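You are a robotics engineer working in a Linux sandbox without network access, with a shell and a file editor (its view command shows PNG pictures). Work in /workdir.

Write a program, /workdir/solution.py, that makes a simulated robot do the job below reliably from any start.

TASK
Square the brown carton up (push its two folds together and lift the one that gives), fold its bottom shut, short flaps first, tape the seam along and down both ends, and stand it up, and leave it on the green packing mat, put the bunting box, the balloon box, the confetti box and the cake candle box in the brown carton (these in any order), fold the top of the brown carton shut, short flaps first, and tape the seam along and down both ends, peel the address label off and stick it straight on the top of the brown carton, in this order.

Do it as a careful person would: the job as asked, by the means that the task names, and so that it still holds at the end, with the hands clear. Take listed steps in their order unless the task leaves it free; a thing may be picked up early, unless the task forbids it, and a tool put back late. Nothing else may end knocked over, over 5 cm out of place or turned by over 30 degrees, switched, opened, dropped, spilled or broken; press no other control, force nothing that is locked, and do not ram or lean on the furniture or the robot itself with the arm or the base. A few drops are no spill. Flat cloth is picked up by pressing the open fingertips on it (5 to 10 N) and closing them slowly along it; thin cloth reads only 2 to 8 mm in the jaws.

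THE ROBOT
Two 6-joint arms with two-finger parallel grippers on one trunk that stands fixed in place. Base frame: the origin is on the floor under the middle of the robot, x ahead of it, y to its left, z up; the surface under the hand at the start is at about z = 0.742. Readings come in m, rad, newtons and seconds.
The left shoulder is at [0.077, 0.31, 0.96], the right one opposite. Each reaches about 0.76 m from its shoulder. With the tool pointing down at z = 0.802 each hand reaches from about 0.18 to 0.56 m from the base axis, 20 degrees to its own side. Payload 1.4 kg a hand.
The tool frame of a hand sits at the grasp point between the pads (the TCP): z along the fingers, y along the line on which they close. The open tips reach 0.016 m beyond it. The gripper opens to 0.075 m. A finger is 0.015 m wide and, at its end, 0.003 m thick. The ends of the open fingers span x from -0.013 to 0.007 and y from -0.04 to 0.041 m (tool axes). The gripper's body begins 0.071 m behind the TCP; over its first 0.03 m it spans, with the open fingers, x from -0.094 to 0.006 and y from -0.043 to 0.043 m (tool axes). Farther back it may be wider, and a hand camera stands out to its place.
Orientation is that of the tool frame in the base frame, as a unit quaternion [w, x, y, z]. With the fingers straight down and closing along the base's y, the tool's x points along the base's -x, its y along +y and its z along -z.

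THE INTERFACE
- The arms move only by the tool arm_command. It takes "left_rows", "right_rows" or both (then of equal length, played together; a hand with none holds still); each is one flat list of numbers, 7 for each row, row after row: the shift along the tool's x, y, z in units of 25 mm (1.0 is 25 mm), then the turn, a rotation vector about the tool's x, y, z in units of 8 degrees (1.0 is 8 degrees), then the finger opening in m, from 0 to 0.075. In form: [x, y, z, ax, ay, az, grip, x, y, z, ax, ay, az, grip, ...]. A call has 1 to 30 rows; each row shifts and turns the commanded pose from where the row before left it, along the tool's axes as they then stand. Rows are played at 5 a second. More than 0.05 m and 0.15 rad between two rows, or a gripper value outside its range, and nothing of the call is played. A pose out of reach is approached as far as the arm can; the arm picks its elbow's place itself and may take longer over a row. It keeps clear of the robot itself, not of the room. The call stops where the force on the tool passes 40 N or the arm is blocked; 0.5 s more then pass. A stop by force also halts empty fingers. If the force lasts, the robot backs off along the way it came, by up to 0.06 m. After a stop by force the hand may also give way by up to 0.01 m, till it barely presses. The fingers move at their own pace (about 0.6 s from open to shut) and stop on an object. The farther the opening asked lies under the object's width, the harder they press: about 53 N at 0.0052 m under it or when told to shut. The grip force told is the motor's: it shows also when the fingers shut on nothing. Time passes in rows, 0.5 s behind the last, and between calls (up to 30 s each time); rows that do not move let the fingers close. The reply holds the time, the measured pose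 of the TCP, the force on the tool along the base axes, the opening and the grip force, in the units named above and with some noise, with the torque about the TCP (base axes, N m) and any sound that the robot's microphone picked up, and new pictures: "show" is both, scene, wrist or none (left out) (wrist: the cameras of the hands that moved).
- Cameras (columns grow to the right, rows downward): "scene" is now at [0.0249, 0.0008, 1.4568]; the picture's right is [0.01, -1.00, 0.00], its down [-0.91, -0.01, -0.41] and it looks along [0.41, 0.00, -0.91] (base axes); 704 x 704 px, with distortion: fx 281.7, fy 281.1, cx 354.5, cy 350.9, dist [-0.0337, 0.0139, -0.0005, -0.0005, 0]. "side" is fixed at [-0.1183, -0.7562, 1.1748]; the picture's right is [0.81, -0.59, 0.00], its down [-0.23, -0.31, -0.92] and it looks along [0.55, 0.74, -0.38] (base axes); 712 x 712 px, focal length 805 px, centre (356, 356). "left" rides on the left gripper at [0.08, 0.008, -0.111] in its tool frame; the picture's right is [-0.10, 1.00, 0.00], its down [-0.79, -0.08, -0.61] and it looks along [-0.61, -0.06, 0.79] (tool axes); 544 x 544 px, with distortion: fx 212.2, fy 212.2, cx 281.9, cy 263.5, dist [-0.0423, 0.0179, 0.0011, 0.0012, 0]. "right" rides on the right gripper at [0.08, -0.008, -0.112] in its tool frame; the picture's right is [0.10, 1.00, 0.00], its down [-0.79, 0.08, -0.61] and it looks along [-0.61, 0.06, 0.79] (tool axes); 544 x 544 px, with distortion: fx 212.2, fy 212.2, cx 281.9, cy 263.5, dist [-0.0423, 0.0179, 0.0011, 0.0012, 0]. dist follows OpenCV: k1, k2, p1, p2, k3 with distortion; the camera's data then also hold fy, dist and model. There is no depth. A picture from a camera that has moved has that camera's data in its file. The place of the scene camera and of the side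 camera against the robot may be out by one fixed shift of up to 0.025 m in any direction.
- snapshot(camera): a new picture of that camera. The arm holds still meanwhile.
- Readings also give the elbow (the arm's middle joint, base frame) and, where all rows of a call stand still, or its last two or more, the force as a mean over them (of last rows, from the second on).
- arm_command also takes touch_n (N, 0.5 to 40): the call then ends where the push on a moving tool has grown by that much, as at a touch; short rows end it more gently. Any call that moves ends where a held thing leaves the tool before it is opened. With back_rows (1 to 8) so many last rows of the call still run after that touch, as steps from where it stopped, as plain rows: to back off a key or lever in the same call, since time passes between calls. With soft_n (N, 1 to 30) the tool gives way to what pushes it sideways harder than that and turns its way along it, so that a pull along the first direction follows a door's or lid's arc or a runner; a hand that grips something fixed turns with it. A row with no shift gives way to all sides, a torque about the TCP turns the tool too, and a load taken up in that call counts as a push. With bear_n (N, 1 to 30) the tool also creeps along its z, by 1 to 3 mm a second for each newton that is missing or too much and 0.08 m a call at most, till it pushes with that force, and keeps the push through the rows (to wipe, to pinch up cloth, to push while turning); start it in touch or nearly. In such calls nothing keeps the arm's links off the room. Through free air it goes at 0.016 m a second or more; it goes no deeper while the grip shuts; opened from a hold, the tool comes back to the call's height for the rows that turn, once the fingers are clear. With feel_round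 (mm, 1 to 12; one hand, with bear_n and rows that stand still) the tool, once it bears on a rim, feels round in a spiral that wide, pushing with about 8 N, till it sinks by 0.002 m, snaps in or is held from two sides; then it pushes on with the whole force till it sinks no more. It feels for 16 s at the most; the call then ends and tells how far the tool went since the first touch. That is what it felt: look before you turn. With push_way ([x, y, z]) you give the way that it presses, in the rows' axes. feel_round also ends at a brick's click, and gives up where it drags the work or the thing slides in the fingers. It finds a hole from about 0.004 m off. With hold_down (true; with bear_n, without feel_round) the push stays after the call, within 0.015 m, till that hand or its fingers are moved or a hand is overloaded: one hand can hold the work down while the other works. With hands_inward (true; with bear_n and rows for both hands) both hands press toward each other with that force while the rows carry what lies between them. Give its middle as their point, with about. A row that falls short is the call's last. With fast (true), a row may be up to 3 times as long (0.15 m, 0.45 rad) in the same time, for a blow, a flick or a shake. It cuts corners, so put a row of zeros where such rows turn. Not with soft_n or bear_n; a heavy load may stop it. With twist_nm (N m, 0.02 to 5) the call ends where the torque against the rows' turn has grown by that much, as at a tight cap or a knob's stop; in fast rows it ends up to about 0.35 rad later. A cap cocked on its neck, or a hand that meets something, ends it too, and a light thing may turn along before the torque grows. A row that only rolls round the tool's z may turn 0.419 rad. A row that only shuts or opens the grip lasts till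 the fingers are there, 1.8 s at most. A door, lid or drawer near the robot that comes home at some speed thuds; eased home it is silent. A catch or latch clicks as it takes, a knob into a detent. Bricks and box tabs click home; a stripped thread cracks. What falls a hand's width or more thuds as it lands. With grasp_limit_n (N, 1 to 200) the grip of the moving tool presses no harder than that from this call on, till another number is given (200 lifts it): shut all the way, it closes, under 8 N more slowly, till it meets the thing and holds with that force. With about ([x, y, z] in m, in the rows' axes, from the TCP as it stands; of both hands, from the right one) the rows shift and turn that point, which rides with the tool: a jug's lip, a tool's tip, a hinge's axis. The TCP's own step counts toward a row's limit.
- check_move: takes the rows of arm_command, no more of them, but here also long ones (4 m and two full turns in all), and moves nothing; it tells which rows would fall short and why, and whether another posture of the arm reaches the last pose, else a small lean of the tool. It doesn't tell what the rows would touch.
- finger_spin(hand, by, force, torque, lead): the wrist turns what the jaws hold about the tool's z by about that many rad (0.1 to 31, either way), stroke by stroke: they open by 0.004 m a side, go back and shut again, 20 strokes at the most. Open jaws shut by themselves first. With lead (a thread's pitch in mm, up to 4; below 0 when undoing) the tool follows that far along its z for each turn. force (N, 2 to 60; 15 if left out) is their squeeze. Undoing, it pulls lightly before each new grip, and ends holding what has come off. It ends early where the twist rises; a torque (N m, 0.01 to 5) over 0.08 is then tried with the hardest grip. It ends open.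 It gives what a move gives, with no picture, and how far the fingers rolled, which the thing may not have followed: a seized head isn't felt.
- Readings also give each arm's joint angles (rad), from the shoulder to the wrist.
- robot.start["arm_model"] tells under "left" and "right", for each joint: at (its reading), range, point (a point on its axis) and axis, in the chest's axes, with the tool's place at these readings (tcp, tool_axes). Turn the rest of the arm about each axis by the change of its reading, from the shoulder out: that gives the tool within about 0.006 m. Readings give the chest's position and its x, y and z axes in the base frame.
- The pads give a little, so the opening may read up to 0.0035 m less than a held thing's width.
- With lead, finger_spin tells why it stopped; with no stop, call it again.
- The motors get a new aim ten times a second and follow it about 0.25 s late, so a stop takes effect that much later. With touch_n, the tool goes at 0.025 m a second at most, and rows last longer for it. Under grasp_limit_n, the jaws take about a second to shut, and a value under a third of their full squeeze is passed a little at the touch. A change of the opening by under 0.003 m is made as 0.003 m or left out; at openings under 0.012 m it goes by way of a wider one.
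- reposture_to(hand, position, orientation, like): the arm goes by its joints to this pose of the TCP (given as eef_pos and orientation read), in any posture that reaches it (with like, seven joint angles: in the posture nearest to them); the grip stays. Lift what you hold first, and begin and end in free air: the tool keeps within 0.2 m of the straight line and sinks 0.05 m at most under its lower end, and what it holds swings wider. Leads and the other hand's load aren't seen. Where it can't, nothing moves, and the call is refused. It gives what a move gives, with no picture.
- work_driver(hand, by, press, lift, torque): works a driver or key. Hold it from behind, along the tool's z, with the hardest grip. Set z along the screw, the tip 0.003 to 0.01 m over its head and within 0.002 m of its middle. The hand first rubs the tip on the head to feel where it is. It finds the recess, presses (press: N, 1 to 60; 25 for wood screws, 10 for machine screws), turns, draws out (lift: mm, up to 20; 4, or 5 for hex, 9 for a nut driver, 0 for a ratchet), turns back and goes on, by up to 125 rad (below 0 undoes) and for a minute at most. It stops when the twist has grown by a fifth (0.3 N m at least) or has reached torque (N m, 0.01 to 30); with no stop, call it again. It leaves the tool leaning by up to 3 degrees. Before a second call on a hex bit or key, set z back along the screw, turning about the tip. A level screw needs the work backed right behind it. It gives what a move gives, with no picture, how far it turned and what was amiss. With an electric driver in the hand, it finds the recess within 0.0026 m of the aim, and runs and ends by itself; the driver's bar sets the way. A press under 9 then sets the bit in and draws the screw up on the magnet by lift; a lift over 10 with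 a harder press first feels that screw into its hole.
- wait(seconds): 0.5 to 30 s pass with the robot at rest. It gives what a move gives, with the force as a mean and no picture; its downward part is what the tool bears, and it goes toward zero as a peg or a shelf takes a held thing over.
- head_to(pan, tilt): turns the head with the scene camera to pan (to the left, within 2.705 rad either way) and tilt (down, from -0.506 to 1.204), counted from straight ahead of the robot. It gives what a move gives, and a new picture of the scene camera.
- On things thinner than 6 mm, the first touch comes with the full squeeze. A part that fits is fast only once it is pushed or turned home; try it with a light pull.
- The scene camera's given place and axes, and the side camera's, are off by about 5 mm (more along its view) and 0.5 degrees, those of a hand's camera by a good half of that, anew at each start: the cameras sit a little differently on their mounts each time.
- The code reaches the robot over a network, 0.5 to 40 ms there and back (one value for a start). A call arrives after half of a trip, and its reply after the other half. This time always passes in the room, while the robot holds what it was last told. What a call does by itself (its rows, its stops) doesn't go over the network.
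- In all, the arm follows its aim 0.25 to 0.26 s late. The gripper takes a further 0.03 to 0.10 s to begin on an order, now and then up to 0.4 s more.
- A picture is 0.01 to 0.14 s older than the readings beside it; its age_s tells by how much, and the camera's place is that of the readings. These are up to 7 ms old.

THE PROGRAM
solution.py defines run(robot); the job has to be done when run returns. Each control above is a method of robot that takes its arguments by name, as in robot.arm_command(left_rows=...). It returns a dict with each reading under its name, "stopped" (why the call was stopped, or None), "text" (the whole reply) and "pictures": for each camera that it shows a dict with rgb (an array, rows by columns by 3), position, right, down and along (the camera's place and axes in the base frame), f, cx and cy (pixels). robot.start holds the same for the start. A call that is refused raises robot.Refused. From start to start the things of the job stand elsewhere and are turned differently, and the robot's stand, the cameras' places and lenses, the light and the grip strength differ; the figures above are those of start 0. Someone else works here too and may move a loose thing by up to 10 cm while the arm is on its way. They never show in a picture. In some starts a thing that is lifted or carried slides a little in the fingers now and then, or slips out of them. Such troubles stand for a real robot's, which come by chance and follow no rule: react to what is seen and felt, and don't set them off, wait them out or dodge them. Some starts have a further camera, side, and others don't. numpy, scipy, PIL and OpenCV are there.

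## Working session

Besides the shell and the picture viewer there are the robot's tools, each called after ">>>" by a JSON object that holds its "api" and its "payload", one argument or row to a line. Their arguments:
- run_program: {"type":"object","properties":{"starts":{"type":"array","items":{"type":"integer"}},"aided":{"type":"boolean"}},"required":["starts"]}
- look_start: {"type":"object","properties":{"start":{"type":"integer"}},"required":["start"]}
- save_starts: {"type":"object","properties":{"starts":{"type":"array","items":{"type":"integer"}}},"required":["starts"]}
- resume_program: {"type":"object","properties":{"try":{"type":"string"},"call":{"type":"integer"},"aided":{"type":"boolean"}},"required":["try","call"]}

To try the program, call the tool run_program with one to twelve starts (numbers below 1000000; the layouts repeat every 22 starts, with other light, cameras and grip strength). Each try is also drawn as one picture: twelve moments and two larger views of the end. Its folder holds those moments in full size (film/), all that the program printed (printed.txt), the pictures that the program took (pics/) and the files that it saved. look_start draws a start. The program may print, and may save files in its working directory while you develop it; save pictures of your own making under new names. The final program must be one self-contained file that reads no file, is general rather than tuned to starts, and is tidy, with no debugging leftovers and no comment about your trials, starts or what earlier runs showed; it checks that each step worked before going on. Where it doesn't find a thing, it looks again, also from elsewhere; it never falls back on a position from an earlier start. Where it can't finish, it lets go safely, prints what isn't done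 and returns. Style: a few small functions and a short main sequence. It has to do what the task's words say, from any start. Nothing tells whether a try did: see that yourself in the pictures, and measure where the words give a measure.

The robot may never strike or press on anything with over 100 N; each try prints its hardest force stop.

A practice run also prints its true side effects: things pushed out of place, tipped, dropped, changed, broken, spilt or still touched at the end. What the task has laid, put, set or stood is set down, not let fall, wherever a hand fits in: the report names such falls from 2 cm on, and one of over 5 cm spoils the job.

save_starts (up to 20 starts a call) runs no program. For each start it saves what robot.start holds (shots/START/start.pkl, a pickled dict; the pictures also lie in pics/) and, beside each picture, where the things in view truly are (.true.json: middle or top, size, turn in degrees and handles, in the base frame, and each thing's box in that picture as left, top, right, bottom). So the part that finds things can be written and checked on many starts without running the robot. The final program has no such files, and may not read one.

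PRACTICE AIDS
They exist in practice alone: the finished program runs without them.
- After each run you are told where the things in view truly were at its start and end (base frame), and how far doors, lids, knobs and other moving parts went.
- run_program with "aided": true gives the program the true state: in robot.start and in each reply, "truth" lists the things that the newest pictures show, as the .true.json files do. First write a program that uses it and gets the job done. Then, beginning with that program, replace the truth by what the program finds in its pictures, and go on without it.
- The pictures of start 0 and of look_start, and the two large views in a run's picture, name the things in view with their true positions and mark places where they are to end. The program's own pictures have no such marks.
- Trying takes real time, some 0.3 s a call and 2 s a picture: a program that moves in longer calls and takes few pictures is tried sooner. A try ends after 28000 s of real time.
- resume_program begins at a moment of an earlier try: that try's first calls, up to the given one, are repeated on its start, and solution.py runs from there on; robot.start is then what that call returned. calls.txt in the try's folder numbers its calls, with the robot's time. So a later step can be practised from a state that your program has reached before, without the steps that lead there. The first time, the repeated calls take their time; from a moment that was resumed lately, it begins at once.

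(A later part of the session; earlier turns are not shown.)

```bash
cd /workdir && cat src/f_see.py
```

```text
# ---------------------------------------------------------------- fitting models to a picture

HUES = {"carton": (15, 41, 0.2), "red": (345, 372, 0.42), "bunting box": (315, 350, 0.14), "cake candle box": (200, 240, 0.25),
        "balloon box": (85, 142, 0.18), "confetti box": (43, 62, 0.35), "mat": (146, 178, 0.22)}
EDGES = np.array([a + (b - a) * np.linspace(0, 1, 13)[:, None] for a, b in product(CORNERS, CORNERS) if (b - a).sum() == abs(b - a).sum() == 2])


class View:
    """What a picture shows of colours and edges, but for the parts that the given balls hide."""

    def __init__(self, cam, hiding=()):
        self.cam, hidden = cam, np.zeros(cam.image.shape[:2], np.uint8)
        self.hue, self.strength, self.light = cv2.split(cv2.cvtColor(cv2.GaussianBlur(cam.image, (0, 0), 0.6), cv2.COLOR_RGB2HSV))
        for *p, radius in hiding:
            depth = (p - cam.p) @ cam.R[:, 2]
            if depth > 0.15:
                cv2.circle(hidden, cam.pixel(p).astype(int).tolist(), int(cam.f[0] * (radius + 0.012) / depth * 1.2), 1, -1)
        self.dark = (self.light < 0.53) & (self.strength < np.where(abs(self.hue - 235) < 45, 0.38, 0.15))
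        self.bare = hidden == 0
        shade = np.log(cv2.GaussianBlur(cam.image, (0, 0), 0.7) + 0.1)
        steep = np.hypot(cv2.Sobel(shade, -1, 1, 0), cv2.Sobel(shade, -1, 0, 1)).mean(2) / 8
        self.shade = shade.mean(2)
        self.edges = (steep / (steep + 0.08) - 0.2).astype(np.float32) * self.bare

    def coloured(self, name):
        if name == "dark":
            return self.dark & self.bare
        low, high, least = HUES[name]
        return ((self.hue - low) % 360 < high - low) & (self.strength > least) & ~self.dark & self.bare

    def patch(self, name, zone):
        """The convex outline, filled, of the largest patch of this colour within the zone, or None."""
        mask = self.coloured(name) & zone
        count, parts = cv2.connectedComponents(cv2.morphologyEx(mask.astype(np.uint8), cv2.MORPH_CLOSE, np.ones((5, 5))))
        sizes = np.bincount(parts[mask], minlength=count + 1)
        if sizes.max() < 40:
            return None
        outline = cv2.convexHull(cv2.findNonZero((parts == sizes.argmax()).astype(np.uint8)))
        return cv2.fillConvexPoly(np.zeros(mask.shape, np.uint8), outline, 1) > 0

    def votes(self, mask, unknown=False):
        return (np.where(mask, 1, -1) * (self.bare & ~(unknown & ~mask))).astype(np.float32)

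    def cover(self, votes, solids):
        """The sum of the votes under the outlines of these convex solids."""
        outlines = [cv2.convexHull((self.cam.pixel(points) * 16).clip(-1e5, 1e5).astype(np.int32)) for points in solids]
        every = np.vstack(outlines)[:, 0] // 16
        (left, top), (right, bottom) = np.maximum(every.min(0) - 1, 0), every.max(0).clip(0) + 3
        votes = votes[top:bottom, left:right]
        canvas = np.zeros(votes.shape, np.uint8)
        for outline in outlines if votes.size else ():
            cv2.fillConvexPoly(canvas, outline - np.int32([left, top]) * 16, 255, cv2.LINE_AA, 4)
        return float((canvas * votes).sum()) / 255

    def agreement(self, mask, solids):
        """The share that the mask and the outlines of these solids have in common, dark parts left aside."""
        votes = self.votes(mask, self.dark)
        return self.cover(np.maximum(votes, 0), solids) / max(1, (votes > 0).sum() - self.cover(np.minimum(votes, 0), solids))

    def along_edges(self, blocks):
        """How well the edges of these blocks, as far as they don't hide each other, lie on the picture's edges."""
        P = np.concatenate([block.points(EDGES[block.half[abs(EDGES[:, 0] - EDGES[:, 1]).argmax(1)] > 0.005]) for block in blocks])
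        uv, rays = self.cam.pixel(P), ((P[:, 1:] + P[:, :-1]) / 2 - self.cam.p).reshape(-1, 3)
        seen = np.ones(len(rays), bool)
        for block in blocks:
            d, eye = block.R.T @ rays.T + 1e-9, ((self.cam.p - block.p) @ block.R)[:, None]
            middle, half = -eye / d, block.half[:, None] / abs(d)
            enter = (middle - half).max(0)
            seen &= (enter > (middle + half).min(0)) | (enter > 0.999)
        values = np.nan_to_num(sample(self.edges, (uv[:, 1:] + uv[:, :-1]) / 2)) * np.linalg.norm(np.diff(uv, axis=1), axis=2)
        return float(values.ravel() @ seen)

    def fluting(self, flap):
        """How much the picture flickers along the flap's free edge, where the card's flutes show."""
        shades = sample(self.shade, self.cam.pixel(flap.points(Y + np.linspace(-0.9, 0.9, int(flap.half[0] / 0.002))[:, None] * X)))
        steps = np.nan_to_num(abs(np.diff(shades)))
        return float((steps / (steps + 0.08)).sum())

    def match(self, votes, blocks, weight=4):
        return self.cover(votes, [block.points(CORNERS) for block in blocks]) + weight * self.along_edges(blocks)


def search(score, spread, rounds=24, count=40):
    """The numbers, within some spreads of zero, that score best: each round draws new ones round the last round's best."""
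    chance, mean, cov = np.random.default_rng(0), np.zeros(len(spread)), np.diag(np.square(spread))
    for _ in range(rounds):
        tries = np.vstack([mean, chance.multivariate_normal(mean, cov, count)])
        best = tries[np.argsort([-score(x) for x in tries])[:count // 5]]
        mean, cov = best.mean(0), 0.6 * cov + 0.4 * (best - mean).T @ (best - mean) / len(best)
    return mean


def best_place(view, mask, height, score, yaws):
    """The point at this height and the axes that score best, starting from the middle of the mask."""
    p = view.cam.on_level(np.argwhere(mask).mean(0)[::-1], height)
    yaw = max(yaws * DEG, key=lambda yaw: score(p, rot(yaw * Z)))
    x = search(lambda x: score(p + (x[0], x[1], 0), rot((yaw + x[2]) * Z)), (0.008, 0.008, 0.12), 16, 30)
    return p + (x[0], x[1], 0), rot((yaw + x[2]) * Z)


# ---------------------------------------------------------------- finding the things

BOXES = {"cake candle box": V(0.085, 0.045, 0.022), "bunting box": V(0.1, 0.052, 0.03),
         "balloon box": V(0.08, 0.05, 0.036), "confetti box": V(0.07, 0.05, 0.035)}
FEEDER, LABEL, GUN_SIZE = V(0.118, 0.12, 0.075), V(0.114, 0.076), V(0.307, 0.125, 0.058)
BOARD_LEAN = 28 * DEG
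RING = np.array([(np.cos(a), np.sin(a), z) for a in np.arange(20) * np.pi / 10 for z in (-1, 1)])
GUN_PARTS = (CORNERS * (0.0624, 0.009, 0.013) + (-0.088, -0.0146, 0.0046), RING * (0.034, 0.034, 0) + (0.0363, 0.0106, 0.0264),
             RING * (0.0536, 0.0536, 0.024) + (0.0363, 0.0106, 0.0033))


class Gun(Block):
    """The tape gun on its side: x from the handle to the nose, y toward the roll."""

    def __init__(self, p, R):
        super().__init__(p, R, GUN_SIZE / 2)
        self.parts = [Block(p + R @ middle, R, half) for middle, half in (
            ((-0.088, -0.0175, 0), (0.066, 0.02, 0.022)), ((0.036, 0.01, 0), (0.054, 0.054, 0.029)), ((0.11, -0.035, 0), (0.045, 0.028, 0.029)))]

    def clearance(self, balls):
        return min(part.clearance(balls) for part in self.parts)


def table_zone(cam, mat, low=(-0.22, -0.66), high=(0.42, 0.66)):
    """The pixels that show this part of the table."""
    rows, columns = cam.image.shape[:2]
    rays = cam.ray(np.stack(np.meshgrid(np.arange(2.0, columns, 4), np.arange(2.0, rows, 4)), -1))
    P = (cam.p + rays * (mat[2] - cam.p[2]) / np.minimum(rays[..., 2:], -1e-3) - mat)[..., :2]
    return cv2.resize(((P > low) & (P < high)).all(2).astype(np.uint8), (columns, rows), interpolation=cv2.INTER_NEAREST) > 0


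def find_mat(cam):
    """The middle of the mat's top, going by the camera's given place, or None."""
    mask = View(cam).coloured("mat") & table_zone(cam, V(0.5, 0, TABLE_TOP), (-0.3, -0.45), (0.35, 0.45))
    P = cam.on_level(np.argwhere(cv2.erode(mask.astype(np.uint8), np.ones((2, 2))))[:, ::-1] - 0.5, MAT_TOP) if mask.sum() > 800 else []
    return np.percentile(P, (0.5, 99.5), axis=0).mean(0) if len(P) > 300 else None


def find_block(view, colour, size, zone, yaws=np.arange(-90, 90, 15), more=lambda block: []):
    """The block of this size and colour that lies on the table, or None; more gives further blocks that show their edges with it."""
    mask = view.patch(colour, zone)
    if mask is None:
        return None
    votes = view.votes(mask, view.dark)

    def score(p, R):
        block = Block(p, R, size / 2)
        return view.cover(votes, [block.points(CORNERS)]) + 4 * view.along_edges([block, *more(block)])

    block = Block(*best_place(view, mask, TABLE_TOP + size[2] / 2, score, yaws), size / 2)
    return block if view.agreement(mask, [block.points(CORNERS)]) > 0.5 else None


def label_on(feeder):
    return Block(feeder.points(V(-0.44, 0, 1.01)), feeder.R, V(*LABEL / 2, 0.0002))


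def find_feeder(view, zone):
    """The label feeder, its x along the label from the end that stands out, or None."""
    return find_block(view, "dark", FEEDER, zone, np.arange(-180, 180, 4), lambda feeder: [label_on(feeder)])


def reds_in(view, zone):
    return cv2.morphologyEx((view.coloured("red") & zone).astype(np.uint8), cv2.MORPH_OPEN, np.ones((3, 3))) > 0


def find_gun(view, zone):
    """The gun as it lies on its side, found by its red handle and hub and its roll of tape, or None."""
    red, origin = reds_in(view, zone), V(-0.03, -0.003, 0.012)
    if red.sum() < 100:
        return None
    reds, wholes = view.votes(view.coloured("red"), view.dark), view.votes(view.coloured("red") | view.coloured("carton"), view.dark)

    def score(p, R):
        handle, hub, roll = [p + (points - origin) @ R.T for points in GUN_PARTS]
        return view.cover(reds, [handle, hub]) + view.cover(wholes, [handle, roll])

    p, R = best_place(view, red, TABLE_TOP + GUN_SIZE[2] / 2 + origin[2], score, np.arange(-180, 180, 12))
    return Gun(p - R @ origin, R) if score(p, R) > 1.5 * red.sum() else None


def find_board(view, mat):
    """The board that leans behind the mat, placed by its brown drawings; without them, the room where it could be."""
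    brown = view.coloured("carton") & (view.strength > 0.27)
    _, parts, stats, _ = cv2.connectedComponentsWithStats(brown.astype(np.uint8))
    elsewhere = np.unique(parts[~table_zone(view.cam, mat, (0.165, -0.42), (1.2, 0.5)) | cv2.dilate(view.coloured("red").astype(np.uint8), np.ones((5, 5))) > 0])
    pixels = np.argwhere(~np.isin(parts, elsewhere) & (stats[parts, cv2.CC_STAT_AREA] > 30))[:, ::-1] * 1.0
    R, foot, width = rot(BOARD_LEAN * Y), mat + V(0.175, 0, 0), 0.26
    if len(pixels) > 300:
        foot[0] = np.percentile(view.cam.on_level(pixels, TABLE_TOP + 0.017)[:, 0], 0.5) - 0.012
        rays = view.cam.ray(pixels)
        across = view.cam.p[1] + rays[:, 1] * ((foot - view.cam.p) @ R[:, 0]) / (rays @ R[:, 0])
        foot[1], width = np.percentile(across, (1, 99)).mean(), 0.22
    return Block(foot + R @ V(0.01, 0, 0.15), R, V(0.01, width, 0.15))


def loose_flaps(carton):
    """The flaps whose angle a picture has to tell."""
    if abs(carton.R[2, 1]) < 0.5:
        return [(carton.facing(Z), TOP if carton.rigid else BOTTOM)]
    return [] if carton.shut(carton.upper) else [(wall, carton.upper) for wall in WALLS]


def fit_carton(view, votes, guess):
    """The carton near guess that fits the picture best, and its score."""
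    flaps, near, skewing = loose_flaps(guess), (guess.near, guess.upper), not guess.rigid
    trust = np.r_[0.14, [0.2] * len(flaps)]

    def varied(x):
        bent = {key: min(guess.flaps[key] + angle, (77 if key[0] in ("front", "back") else 91) * DEG) for key, angle in zip(flaps, x[4:])}
        carton = guess.but(skew=max(guess.skew + x[3] * skewing, 2 * DEG), flaps={**guess.flaps, **bent})
        return carton.placed(V(*(guess.middle[:2] + x[:2]), carton.middle[2]), rot(x[2] * Z) @ guess.R)

    def score(x):
        carton = varied(x)
        flutes = view.fluting(carton.flap(*near)) if len(flaps) > 1 else 0
        return view.match(votes, carton.blocks()) + 18 * flutes - 20 * np.log1p(np.square(x[3:] / trust)).sum()

    x = search(score, np.r_[0.009, 0.009, 0.05, trust], 14, 40)
    for n, key in enumerate(flaps):
        x = max([x] + [np.where(np.arange(len(x)) == 4 + n, angle - guess.flaps[key], x) for angle in np.arange(-40, 91, 3) * DEG], key=score)
    x = x + search(lambda step: score(x + step), np.r_[0.003, 0.003, 0.02, trust / 2.5], 16, 40)
    return varied(x), score(x)
```

```bash
cd /workdir && grep -n -E "^>|cp |!!" runs/087_start1/log.txt | head -50; grep -n "tape" runs/087_start1/trace.txt | head -50; echo; grep -E "tape" runs/085_start1/trace.txt | head -40
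```

```text
2:== cp 19 call 294
3:> spread
8:== cp 20 call 312
9:> stow cake candle box
15:== cp 21 call 327
16:> stow bunting box
22:== cp 22 call 344
23:> stow balloon box
29:== cp 23 call 361
30:> slide
34:== cp 24 call 371
35:> stow confetti box
41:== cp 25 call 387
42:== cp 26 call 387
43:> slide
47:== cp 27 call 397
48:> fold_right
52:== cp 28 call 417
53:> fold_left
57:== cp 29 call 433
58:> tuck
65:== cp 30 call 456
66:> fold_long
70:> tape
81:== cp 31 call 514
84:== cp 32 call 516
85:> slide
89:!! trouble the fingers missed the flap ['<lambda>', 'close', 'g', 'slide', 'take_near_flap', 'take_flap']
92:== cp 33 call 525
93:> slide
97:!! trouble the fingers missed the flap ['<lambda>', 'close', 'g', 'slide', 'take_near_flap', 'take_flap']
100:== cp 34 call 534
101:> slide
105:!! trouble the fingers missed the flap ['<lambda>', 'close', 'g', 'slide', 'take_near_flap', 'take_flap']
108:== cp 35 call 543
109:> slide
113:!! trouble the fingers missed the flap ['<lambda>', 'close', 'g', 'slide', 'take_near_flap', 'take_flap']
116:== cp 36 call 552
117:> slide
121:!! trouble the fingers missed the flap ['<lambda>', 'close', 'g', 'slide', 'take_near_flap', 'take_flap']
124:== cp 37 call 561
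125:> slide
129:!! trouble the fingers missed the flap ['<lambda>', 'close', 'g', 'slide', 'take_near_flap', 'take_flap']
132:== cp 38 call 570
133:> slide
137:!! trouble the fingers missed the flap ['<lambda>', 'close', 'g', 'slide', 'take_near_flap', 'take_flap']
174:468 1047s close/tape rows12 | L tip [443 -46 842] f [ 0  0 22] o 0.0340 
179:473 1054s close/tape/take_gun rows4 | R tip [ 471 -380  748] f [0 0 1] o 0.0497 
180:474 1056s tape/take_gun/grip rows2 | R tip [ 470 -380  748] f [1 1 2] o 0.0219 
181:475 1057s close/tape rows6 | R tip [ 471 -380  848] f [ 1  0 -5] o 0.0219 roller s -508 x -93 z 21 rise 0 tq 0.29 tilt -89.4 yaw 0.2 
182:476 1062s close/tape/travel rows20 | R tip [ 508 -226  982] f [ 0  0 -2] o 0.0219 roller s -149 x 6 z -51 rise 90 tq 0.06 tilt 0.5 yaw 0.1 
183:477 1063s close/tape/settle rows2 | R tip [ 508 -226  982] f [ 0  0 -3] o 0.0219 roller s -149 x 6 z -52 rise 90 tq 0.06 tilt 0.5 yaw 0.1 
184:478 1064s close/tape/settle rows2 | R tip [ 508 -226  979] f [ 0  0 -4] o 0.0219 roller s -149 x 5 z -54 rise 90 tq 0.09 tilt 0.3 yaw 0.2 
185:479 0s close/tape/gun_log snapshot scene 
186:480 0s close/tape/gun_log snapshot side 
187:481 1066s close/tape rows7 | R tip [ 504 -211  977] f [ 1 -5 -4] o 0.0219 roller s -115 x 5 z -52 rise 96 tq -0.77 tilt 0.8 yaw 0.8 heard: rip
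188:482 1070s close/tape/stretch rows17 | R tip [ 487 -142 1042] f [ 1 -5  2] o 0.0219 roller s -111 x -4 z 7 rise 75 tq -0.76 tilt -0.8 yaw -2.3 heard: snap, rip, rip
189:483 1072s close/tape/stretch rows5 | R tip [ 487 -114 1036] f [ 1 -5  2] o 0.0219 roller s -109 x -5 z 6 rise 67 tq -1.07 tilt -2.2 yaw -3.3 
190:484 1073s close/tape/stretch rows6 | L tip [439   3 849] f [ 1 -1 10] o 0.0340 | R tip [ 483  -77 1022] f [ 2 -9  1] o 0.0225 roller s -101 x -12 z 3 rise 57 tq -1.53 tilt -4.5 yaw -4.9 
191:485 1075s close/tape/stretch rows5 | L tip [430  43 849] f [ 1  0 10] o 0.0340 | R tip [ 487  -51 1014] f [  0 -10   0] o 0.0232 roller s -86 x -13 z 2 rise 54 tq -1.73 tilt -6.7 yaw -6.9 
192:486 0s close/tape/gun_log snapshot scene 
193:487 0s close/tape/gun_log snapshot side 
194:488 1077s close/tape rows8 | L tip [411 144 852] f [1 0 0] o 0.0340 heard: rip
195:489 1080s close/tape/travel rows12 | L tip [ 375  416 1195] f [ 1 -1 -1] o 0.0000 
196:490 1083s close/tape/stretch rows11 | R tip [ 483   63 1008] f [ 0 -3 -4] o 0.0219 roller s 26 x 23 z -8 rise 55 tq 0.12 tilt -3.5 yaw -0.6 
197:491 1086s close/tape/stretch rows10 | R tip [454 131 988] f [-1 -5 -3] o 0.0219 roller s 62 x 13 z -6 rise 42 tq -0.05 tilt -1.8 yaw -1.1 
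198:492 1088s close/tape/stretch rows9 | R tip [436 191 964] f [ 0 -6 -2] o 0.0219 roller s 97 x 9 z -5 rise 30 tq -0.21 tilt -0.6 yaw -1.3 
199:493 0s close/tape/gun_log snapshot scene 
200:494 0s close/tape/gun_log snapshot side 
201:495 1093s close/tape/travel rows19 | L tip [395 -64 892] f [ 0 -1  1] o 0.0000 
202:496 1096s close/tape rows11 | L tip [359 -25 818] f [0 0 1] o 0.0000 
203:497 1098s close/tape/stretch rows9 | R tip [429 205 943] f [ 0 -2 -4] o 0.0219 roller s 96 x -3 z -2 rise 22 tq 0.35 tilt -1.1 yaw -3.4 
204:498 1100s close/tape/stretch rows6 | R tip [434 202 911] f [-1  0  5] o 0.0219 roller s 82 x -1 z -14 rise 15 tq -0.71 tilt -0.8 yaw -4.4 heard: snap
205:499 1101s close/tape rows5 | R tip [433 219 918] f [ 0 -9  4] o 0.0219 roller s 102 x 0 z -12 rise 16 tq -1.20 tilt -0.1 yaw -5.3 
206:500 1103s close/tape rows5 | L tip [393 -61 889] f [-1  0  0] o 0.0000 
207:501 1107s close/tape/travel rows17 | L tip [ 374  415 1197] f [1 0 0] o 0.0000 
208:502 1112s close/tape rows21 | R tip [ 477    3 1099] f [ 1  1 -4] o 0.0219 roller s 1 x 18 z 69 rise 65 tq 0.21 tilt 0.1 yaw 0.3 
209:503 1117s tape/set_down/travel rows20 | R tip [ 474 -380  813] f [-2  0 -4] o 0.0219 roller s -508 x -91 z -13 rise 0 tq 0.35 tilt -89.3 yaw 0.0 
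210:504 1118s tape/set_down/settle rows2 | R tip [ 474 -380  813] f [-1  0 -4] o 0.0219 roller s -508 x -91 z -13 rise 0 tq 0.34 tilt -89.3 yaw 0.0 
211:505 1119s tape/set_down/settle rows2 | R tip [ 469 -380  807] f [ 0  0 -4] o 0.0219 roller s -508 x -95 z -19 rise 0 tq 0.30 tilt -89.8 yaw 0.1 
212:506 1120s tape/set_down/settle rows2 | R tip [ 470 -381  808] f [ 1  0 -5] o 0.0219 roller s -508 x -95 z -19 rise 0 tq 0.35 tilt -89.6 yaw 0.1 
213:507 1121s close/tape/set_down rows4 | R tip [ 471 -384  758] f [ 0  0 -2] o 0.0219 roller s -512 x -94 z -65 rise -1 tq 0.02 tilt -89.0 yaw -0.9 
214:508 1122s close/tape/set_down rows3 | R tip [ 469 -383  750] f [-1  0  1] o 0.0219 
215:509 1123s tape/set_down/grip rows2 | R tip [ 469 -382  749] f [-1  0  1] o 0.0499 
216:510 1124s close/tape/set_down rows3 | R tip [ 468 -381  807] f [ 0  0 -1] o 0.0499 

218 448s close/tape rows14 | L tip [475 -52 913] f [ 0  1 20] o 0.0340 
223 455s close/tape/take_gun rows4 | R tip [ 470 -380  750] f [0 1 1] o 0.0499 
224 456s tape/take_gun/grip rows2 | R tip [ 469 -381  749] f [-1  0  0] o 0.0219 
225 458s close/tape rows6 | R tip [ 471 -379  848] f [-1 -1 -5] o 0.0219 roller s -480 x -178 z -54 rise 0 tq 0.31 tilt -89.6 yaw 0.2 
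226 463s close/tape/travel rows20 | R tip [ 555 -223 1054] f [ 2 -1 -3] o 0.0219 roller s -150 x 3 z -53 rise 90 tq 0.09 tilt -0.0 yaw -0.3 
227 464s close/tape/settle rows2 | R tip [ 555 -223 1054] f [ 1  0 -4] o 0.0219 roller s -150 x 3 z -53 rise 90 tq 0.08 tilt -0.0 yaw -0.3 
228 465s close/tape/settle rows2 | R tip [ 555 -222 1054] f [ 0  0 -4] o 0.0219 roller s -149 x 3 z -53 rise 90 tq 0.05 tilt 0.0 yaw -0.2 
229 0s close/tape/gun_log snapshot scene 
230 0s close/tape/gun_log snapshot side 
231 467s close/tape rows7 | R tip [ 550 -207 1050] f [ 0 -5 -4] o 0.0219 roller s -115 x 3 z -53 rise 96 tq -0.82 tilt 0.2 yaw 0.3 
232 471s close/tape/stretch rows17 | R tip [ 525 -126 1123] f [-1 -2  2] o 0.0219 roller s -79 x 5 z 13 rise 81 tq 0.06 tilt 0.5 yaw 0.3 heard: rip, rip, rip
233 472s close/tape/stretch rows5 | R tip [ 513  -98 1121] f [ 0 -2  3] o 0.0219 roller s -70 x 1 z 12 rise 74 tq -0.15 tilt 0.1 yaw -0.5 
234 474s close/tape/stretch rows6 | L tip [463  -4 922] f [ 1 -2 10] o 0.0340 | R tip [ 500  -54 1118] f [ 0 -2  4] o 0.0219 roller s -41 x 0 z 12 rise 69 tq -0.26 tilt -0.3 yaw -0.6 heard: rip
235 476s close/tape/stretch rows5 | L tip [451  34 923] f [ 1  0 10] o 0.0340 | R tip [ 493  -21 1118] f [-1 -2  5] o 0.0219 roller s -10 x 4 z 12 rise 68 tq -0.34 tilt -0.2 yaw -0.7 heard: rip
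236 0s close/tape/gun_log snapshot scene 
237 0s close/tape/gun_log snapshot side 
238 478s close/tape rows7 | L tip [419 135 925] f [ 1  1 -1] o 0.0340 
239 481s close/tape/travel rows11 | L tip [ 374  413 1195] f [-1 -2  0] o 0.0000 
240 483s close/tape/stretch rows10 | R tip [ 468   55 1104] f [ 0 -2  2] o 0.0219 roller s 27 x 4 z 13 rise 55 tq -0.42 tilt -0.1 yaw -0.2 heard: rip
241 486s close/tape/stretch rows10 | R tip [ 447  124 1077] f [-1 -3  2] o 0.0219 roller s 58 x 3 z 12 rise 40 tq -0.59 tilt -0.2 yaw -0.6 heard: rip
242 488s close/tape/stretch rows11 | R tip [ 423  194 1033] f [ 0 -2  2] o 0.0219 roller s 95 x 3 z 12 rise 22 tq -0.74 tilt 0.0 yaw -0.4 heard: rip, rip
243 0s close/tape/gun_log snapshot scene 
244 0s close/tape/gun_log snapshot side 
245 494s close/tape/travel rows21 | L tip [ 433 -101  961] f [ 0 -1  1] o 0.0000 
246 497s close/tape rows13 | L tip [432 -94 912] f [-1  0 20] o 0.0000 
247 500s close/tape/stretch rows9 | R tip [ 417  217 1006] f [-1  3 -5] o 0.0219 roller s 116 x 3 z -12 rise 21 tq 0.72 tilt -0.1 yaw -0.7 heard: rip
248 501s close/tape/stretch rows6 | R tip [418 216 963] f [-2  3 -3] o 0.0219 roller s 116 x 4 z -56 rise 21 tq 0.73 tilt 0.1 yaw -0.8 heard: rip
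249 503s close/tape rows5 | R tip [414 230 981] f [ 0 -2 -4] o 0.0219 roller s 141 x 6 z -54 rise 27 tq 0.31 tilt 0.4 yaw -0.3 
250 505s close/tape rows7 | L tip [ 435 -101  961] f [-1  0  0] o 0.0000 
251 509s close/tape/travel rows17 | L tip [ 372  415 1194] f [ 0  0 -1] o 0.0000 
252 514s close/tape rows21 | R tip [ 486   -2 1174] f [ 0  0 -4] o 0.0219 roller s 0 x 5 z 70 rise 65 tq 0.16 tilt 0.4 yaw -0.4 heard: snap
253 520s tape/set_down/travel rows23 | R tip [ 473 -381  814] f [ 1  0 -4] o 0.0219 roller s -483 x -178 z -86 rise -0 tq 0.26 tilt -89.6 yaw -0.3 
254 520s tape/set_down/settle rows2 | R tip [ 473 -381  814] f [ 0  0 -3] o 0.0219 roller s -483 x -178 z -86 rise -0 tq 0.28 tilt -89.6 yaw -0.3 
255 521s tape/set_down/settle rows2 | R tip [ 470 -380  809] f [-1  0 -4] o 0.0219 roller s -481 x -179 z -92 rise -0 tq 0.28 tilt -89.7 yaw -0.2 
256 523s close/tape/set_down rows4 | R tip [ 470 -381  754] f [-2  0 -4] o 0.0219 roller s -482 x -180 z -146 rise -0 tq 0.32 tilt -89.7 yaw -0.2 
257 524s close/tape/set_down rows3 | R tip [ 468 -380  749] f [-2  0  6] o 0.0219 
258 525s tape/set_down/grip rows2 | R tip [ 468 -380  748] f [-1  0  2] o 0.0499 
259 526s close/tape/set_down rows3 | R tip [ 468 -381  805] f [ 0 -1 -1] o 0.0499 
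```

```bash
cd /workdir && grep -E "stow rows" runs/087_start1/trace.txt | head -20; sed -n 9,41p runs/087_start1/log.txt | cut -c1-220; cat ed.py
```

```text
322 649s fill/stow rows15 | L tip [490 -82 762] f [-1 -1  2] o 0.0437 
324 653s fill/stow rows12 | L tip [461 -85 953] f [ 0  1 -1] o 0.0508 
339 684s fill/stow rows15 | L tip [434 -86 764] f [0 0 0] o 0.0513 
341 688s fill/stow rows12 | L tip [463 -84 957] f [-3  1 -1] o 0.0582 
356 718s fill/stow rows16 | R tip [490  72 772] f [-4 -2  4] o 0.0490 
358 722s fill/stow rows12 | R tip [457  73 963] f [ 0  0 -1] o 0.0559 
382 806s fill/stow rows15 | R tip [423  97 790] f [-2 -8 18] o 0.0490 
384 810s fill/stow rows12 | R tip [447  88 966] f [-2 -1 -1] o 0.0559 
> stow cake candle box
   stow cake candle box 0.008 blk0/ball12@4 0.003, blk7/ball17@4 0.003, blk6/ball1@4 0.005 | table/ball32@0 0.027
   wrist cake candle box 0.79 [1. 1. 0.]
   confirm 0.003
[327] C [0.54, 0.002, 0.794] y-88.0 t90
     guess d [ 1 -1  0] yaw -0.1 skew 0.0 flaps [0, 0, 0, 1] | fit d [ 2 -1  0] yaw -0.0 skew 0.0 flaps [0, 0, 0, 0] misfit 0.019
== cp 21 call 327
> stow bunting box
   stow bunting box 0.004 blk12/ball2@4 -0.001, blk2/ball13@4 -0.000, blk9/ball15@4 0.004 | table/ball32@0 0.017
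   wrist bunting box 0.94 [ 1. -0.  0.]
   confirm 0.014
[344] C [0.54, 0.002, 0.794] y-88.0 t90
     guess d [ 2 -1  0] yaw -0.1 skew 0.0 flaps [0, 0, 0, 0] | fit d [ 2 -1  0] yaw -0.0 skew 0.0 flaps [0, 0, 0, 0] misfit 0.019
== cp 22 call 344
> stow balloon box
   stow balloon box 0.006 blk0/ball13@4 0.001, blk1/ball32@4 0.004, blk7/ball32@3 0.004 | 
   wrist balloon box 0.90 [ 1. -1.  0.]
   confirm 0.009
[361] C [0.545, 0.002, 0.794] y-90.0 t90
     guess d [-3 -3  0] yaw 1.3 skew 0.0 flaps [1, 0, -1, -1] | fit d [ 2 -1  0] yaw -0.0 skew 0.0 flaps [0, 0, 0, 0] misfit 0.025
== cp 23 call 361
> slide
   confirm 0.018
[371] C [0.531, 0.006, 0.794] y-89.0 t90
     guess d [-2 -5  0] yaw -1.3 skew 0.0 flaps [0, 0, 0, 1] | fit d [2 0 0] yaw 0.0 skew 0.0 flaps [0, 0, 0, 0] misfit 0.021
== cp 24 call 371
> stow confetti box
   stow confetti box 0.004 blk14/ball5@4 -0.001, blk11/ball17@3 -0.001, blk2/ball12@4 0.002 | blk2/ball1@0 0.017
   wrist confetti box 0.86 [ 0. -1.  0.]
   confirm 0.016
[387] C [0.531, 0.006, 0.794] y-89.0 t90
     guess d [2 0 0] yaw 0.0 skew 0.0 flaps [-1, -1, 1, 2] | fit d [ 2 -1  0] yaw -0.0 skew 0.0 flaps [0, 0, 0, 0] misfit 0.023
== cp 25 call 387
def sub(f,a,b,n=1):
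    f='/workdir/src/'+f if '/' not in f else f
    s=open(f).read(); assert a in s,(f,a); open(f,'w').write(s.replace(a,b) if n==0 else s.replace(a,b,n))
def between(f,a,b,new):
    "replace from the start of a up to the start of b"
    f='/workdir/src/'+f if '/' not in f else f
    s=open(f).read(); i=s.index(a); j=s.index(b,i) if b else len(s); open(f,'w').write(s[:i]+new+s[j:])
```

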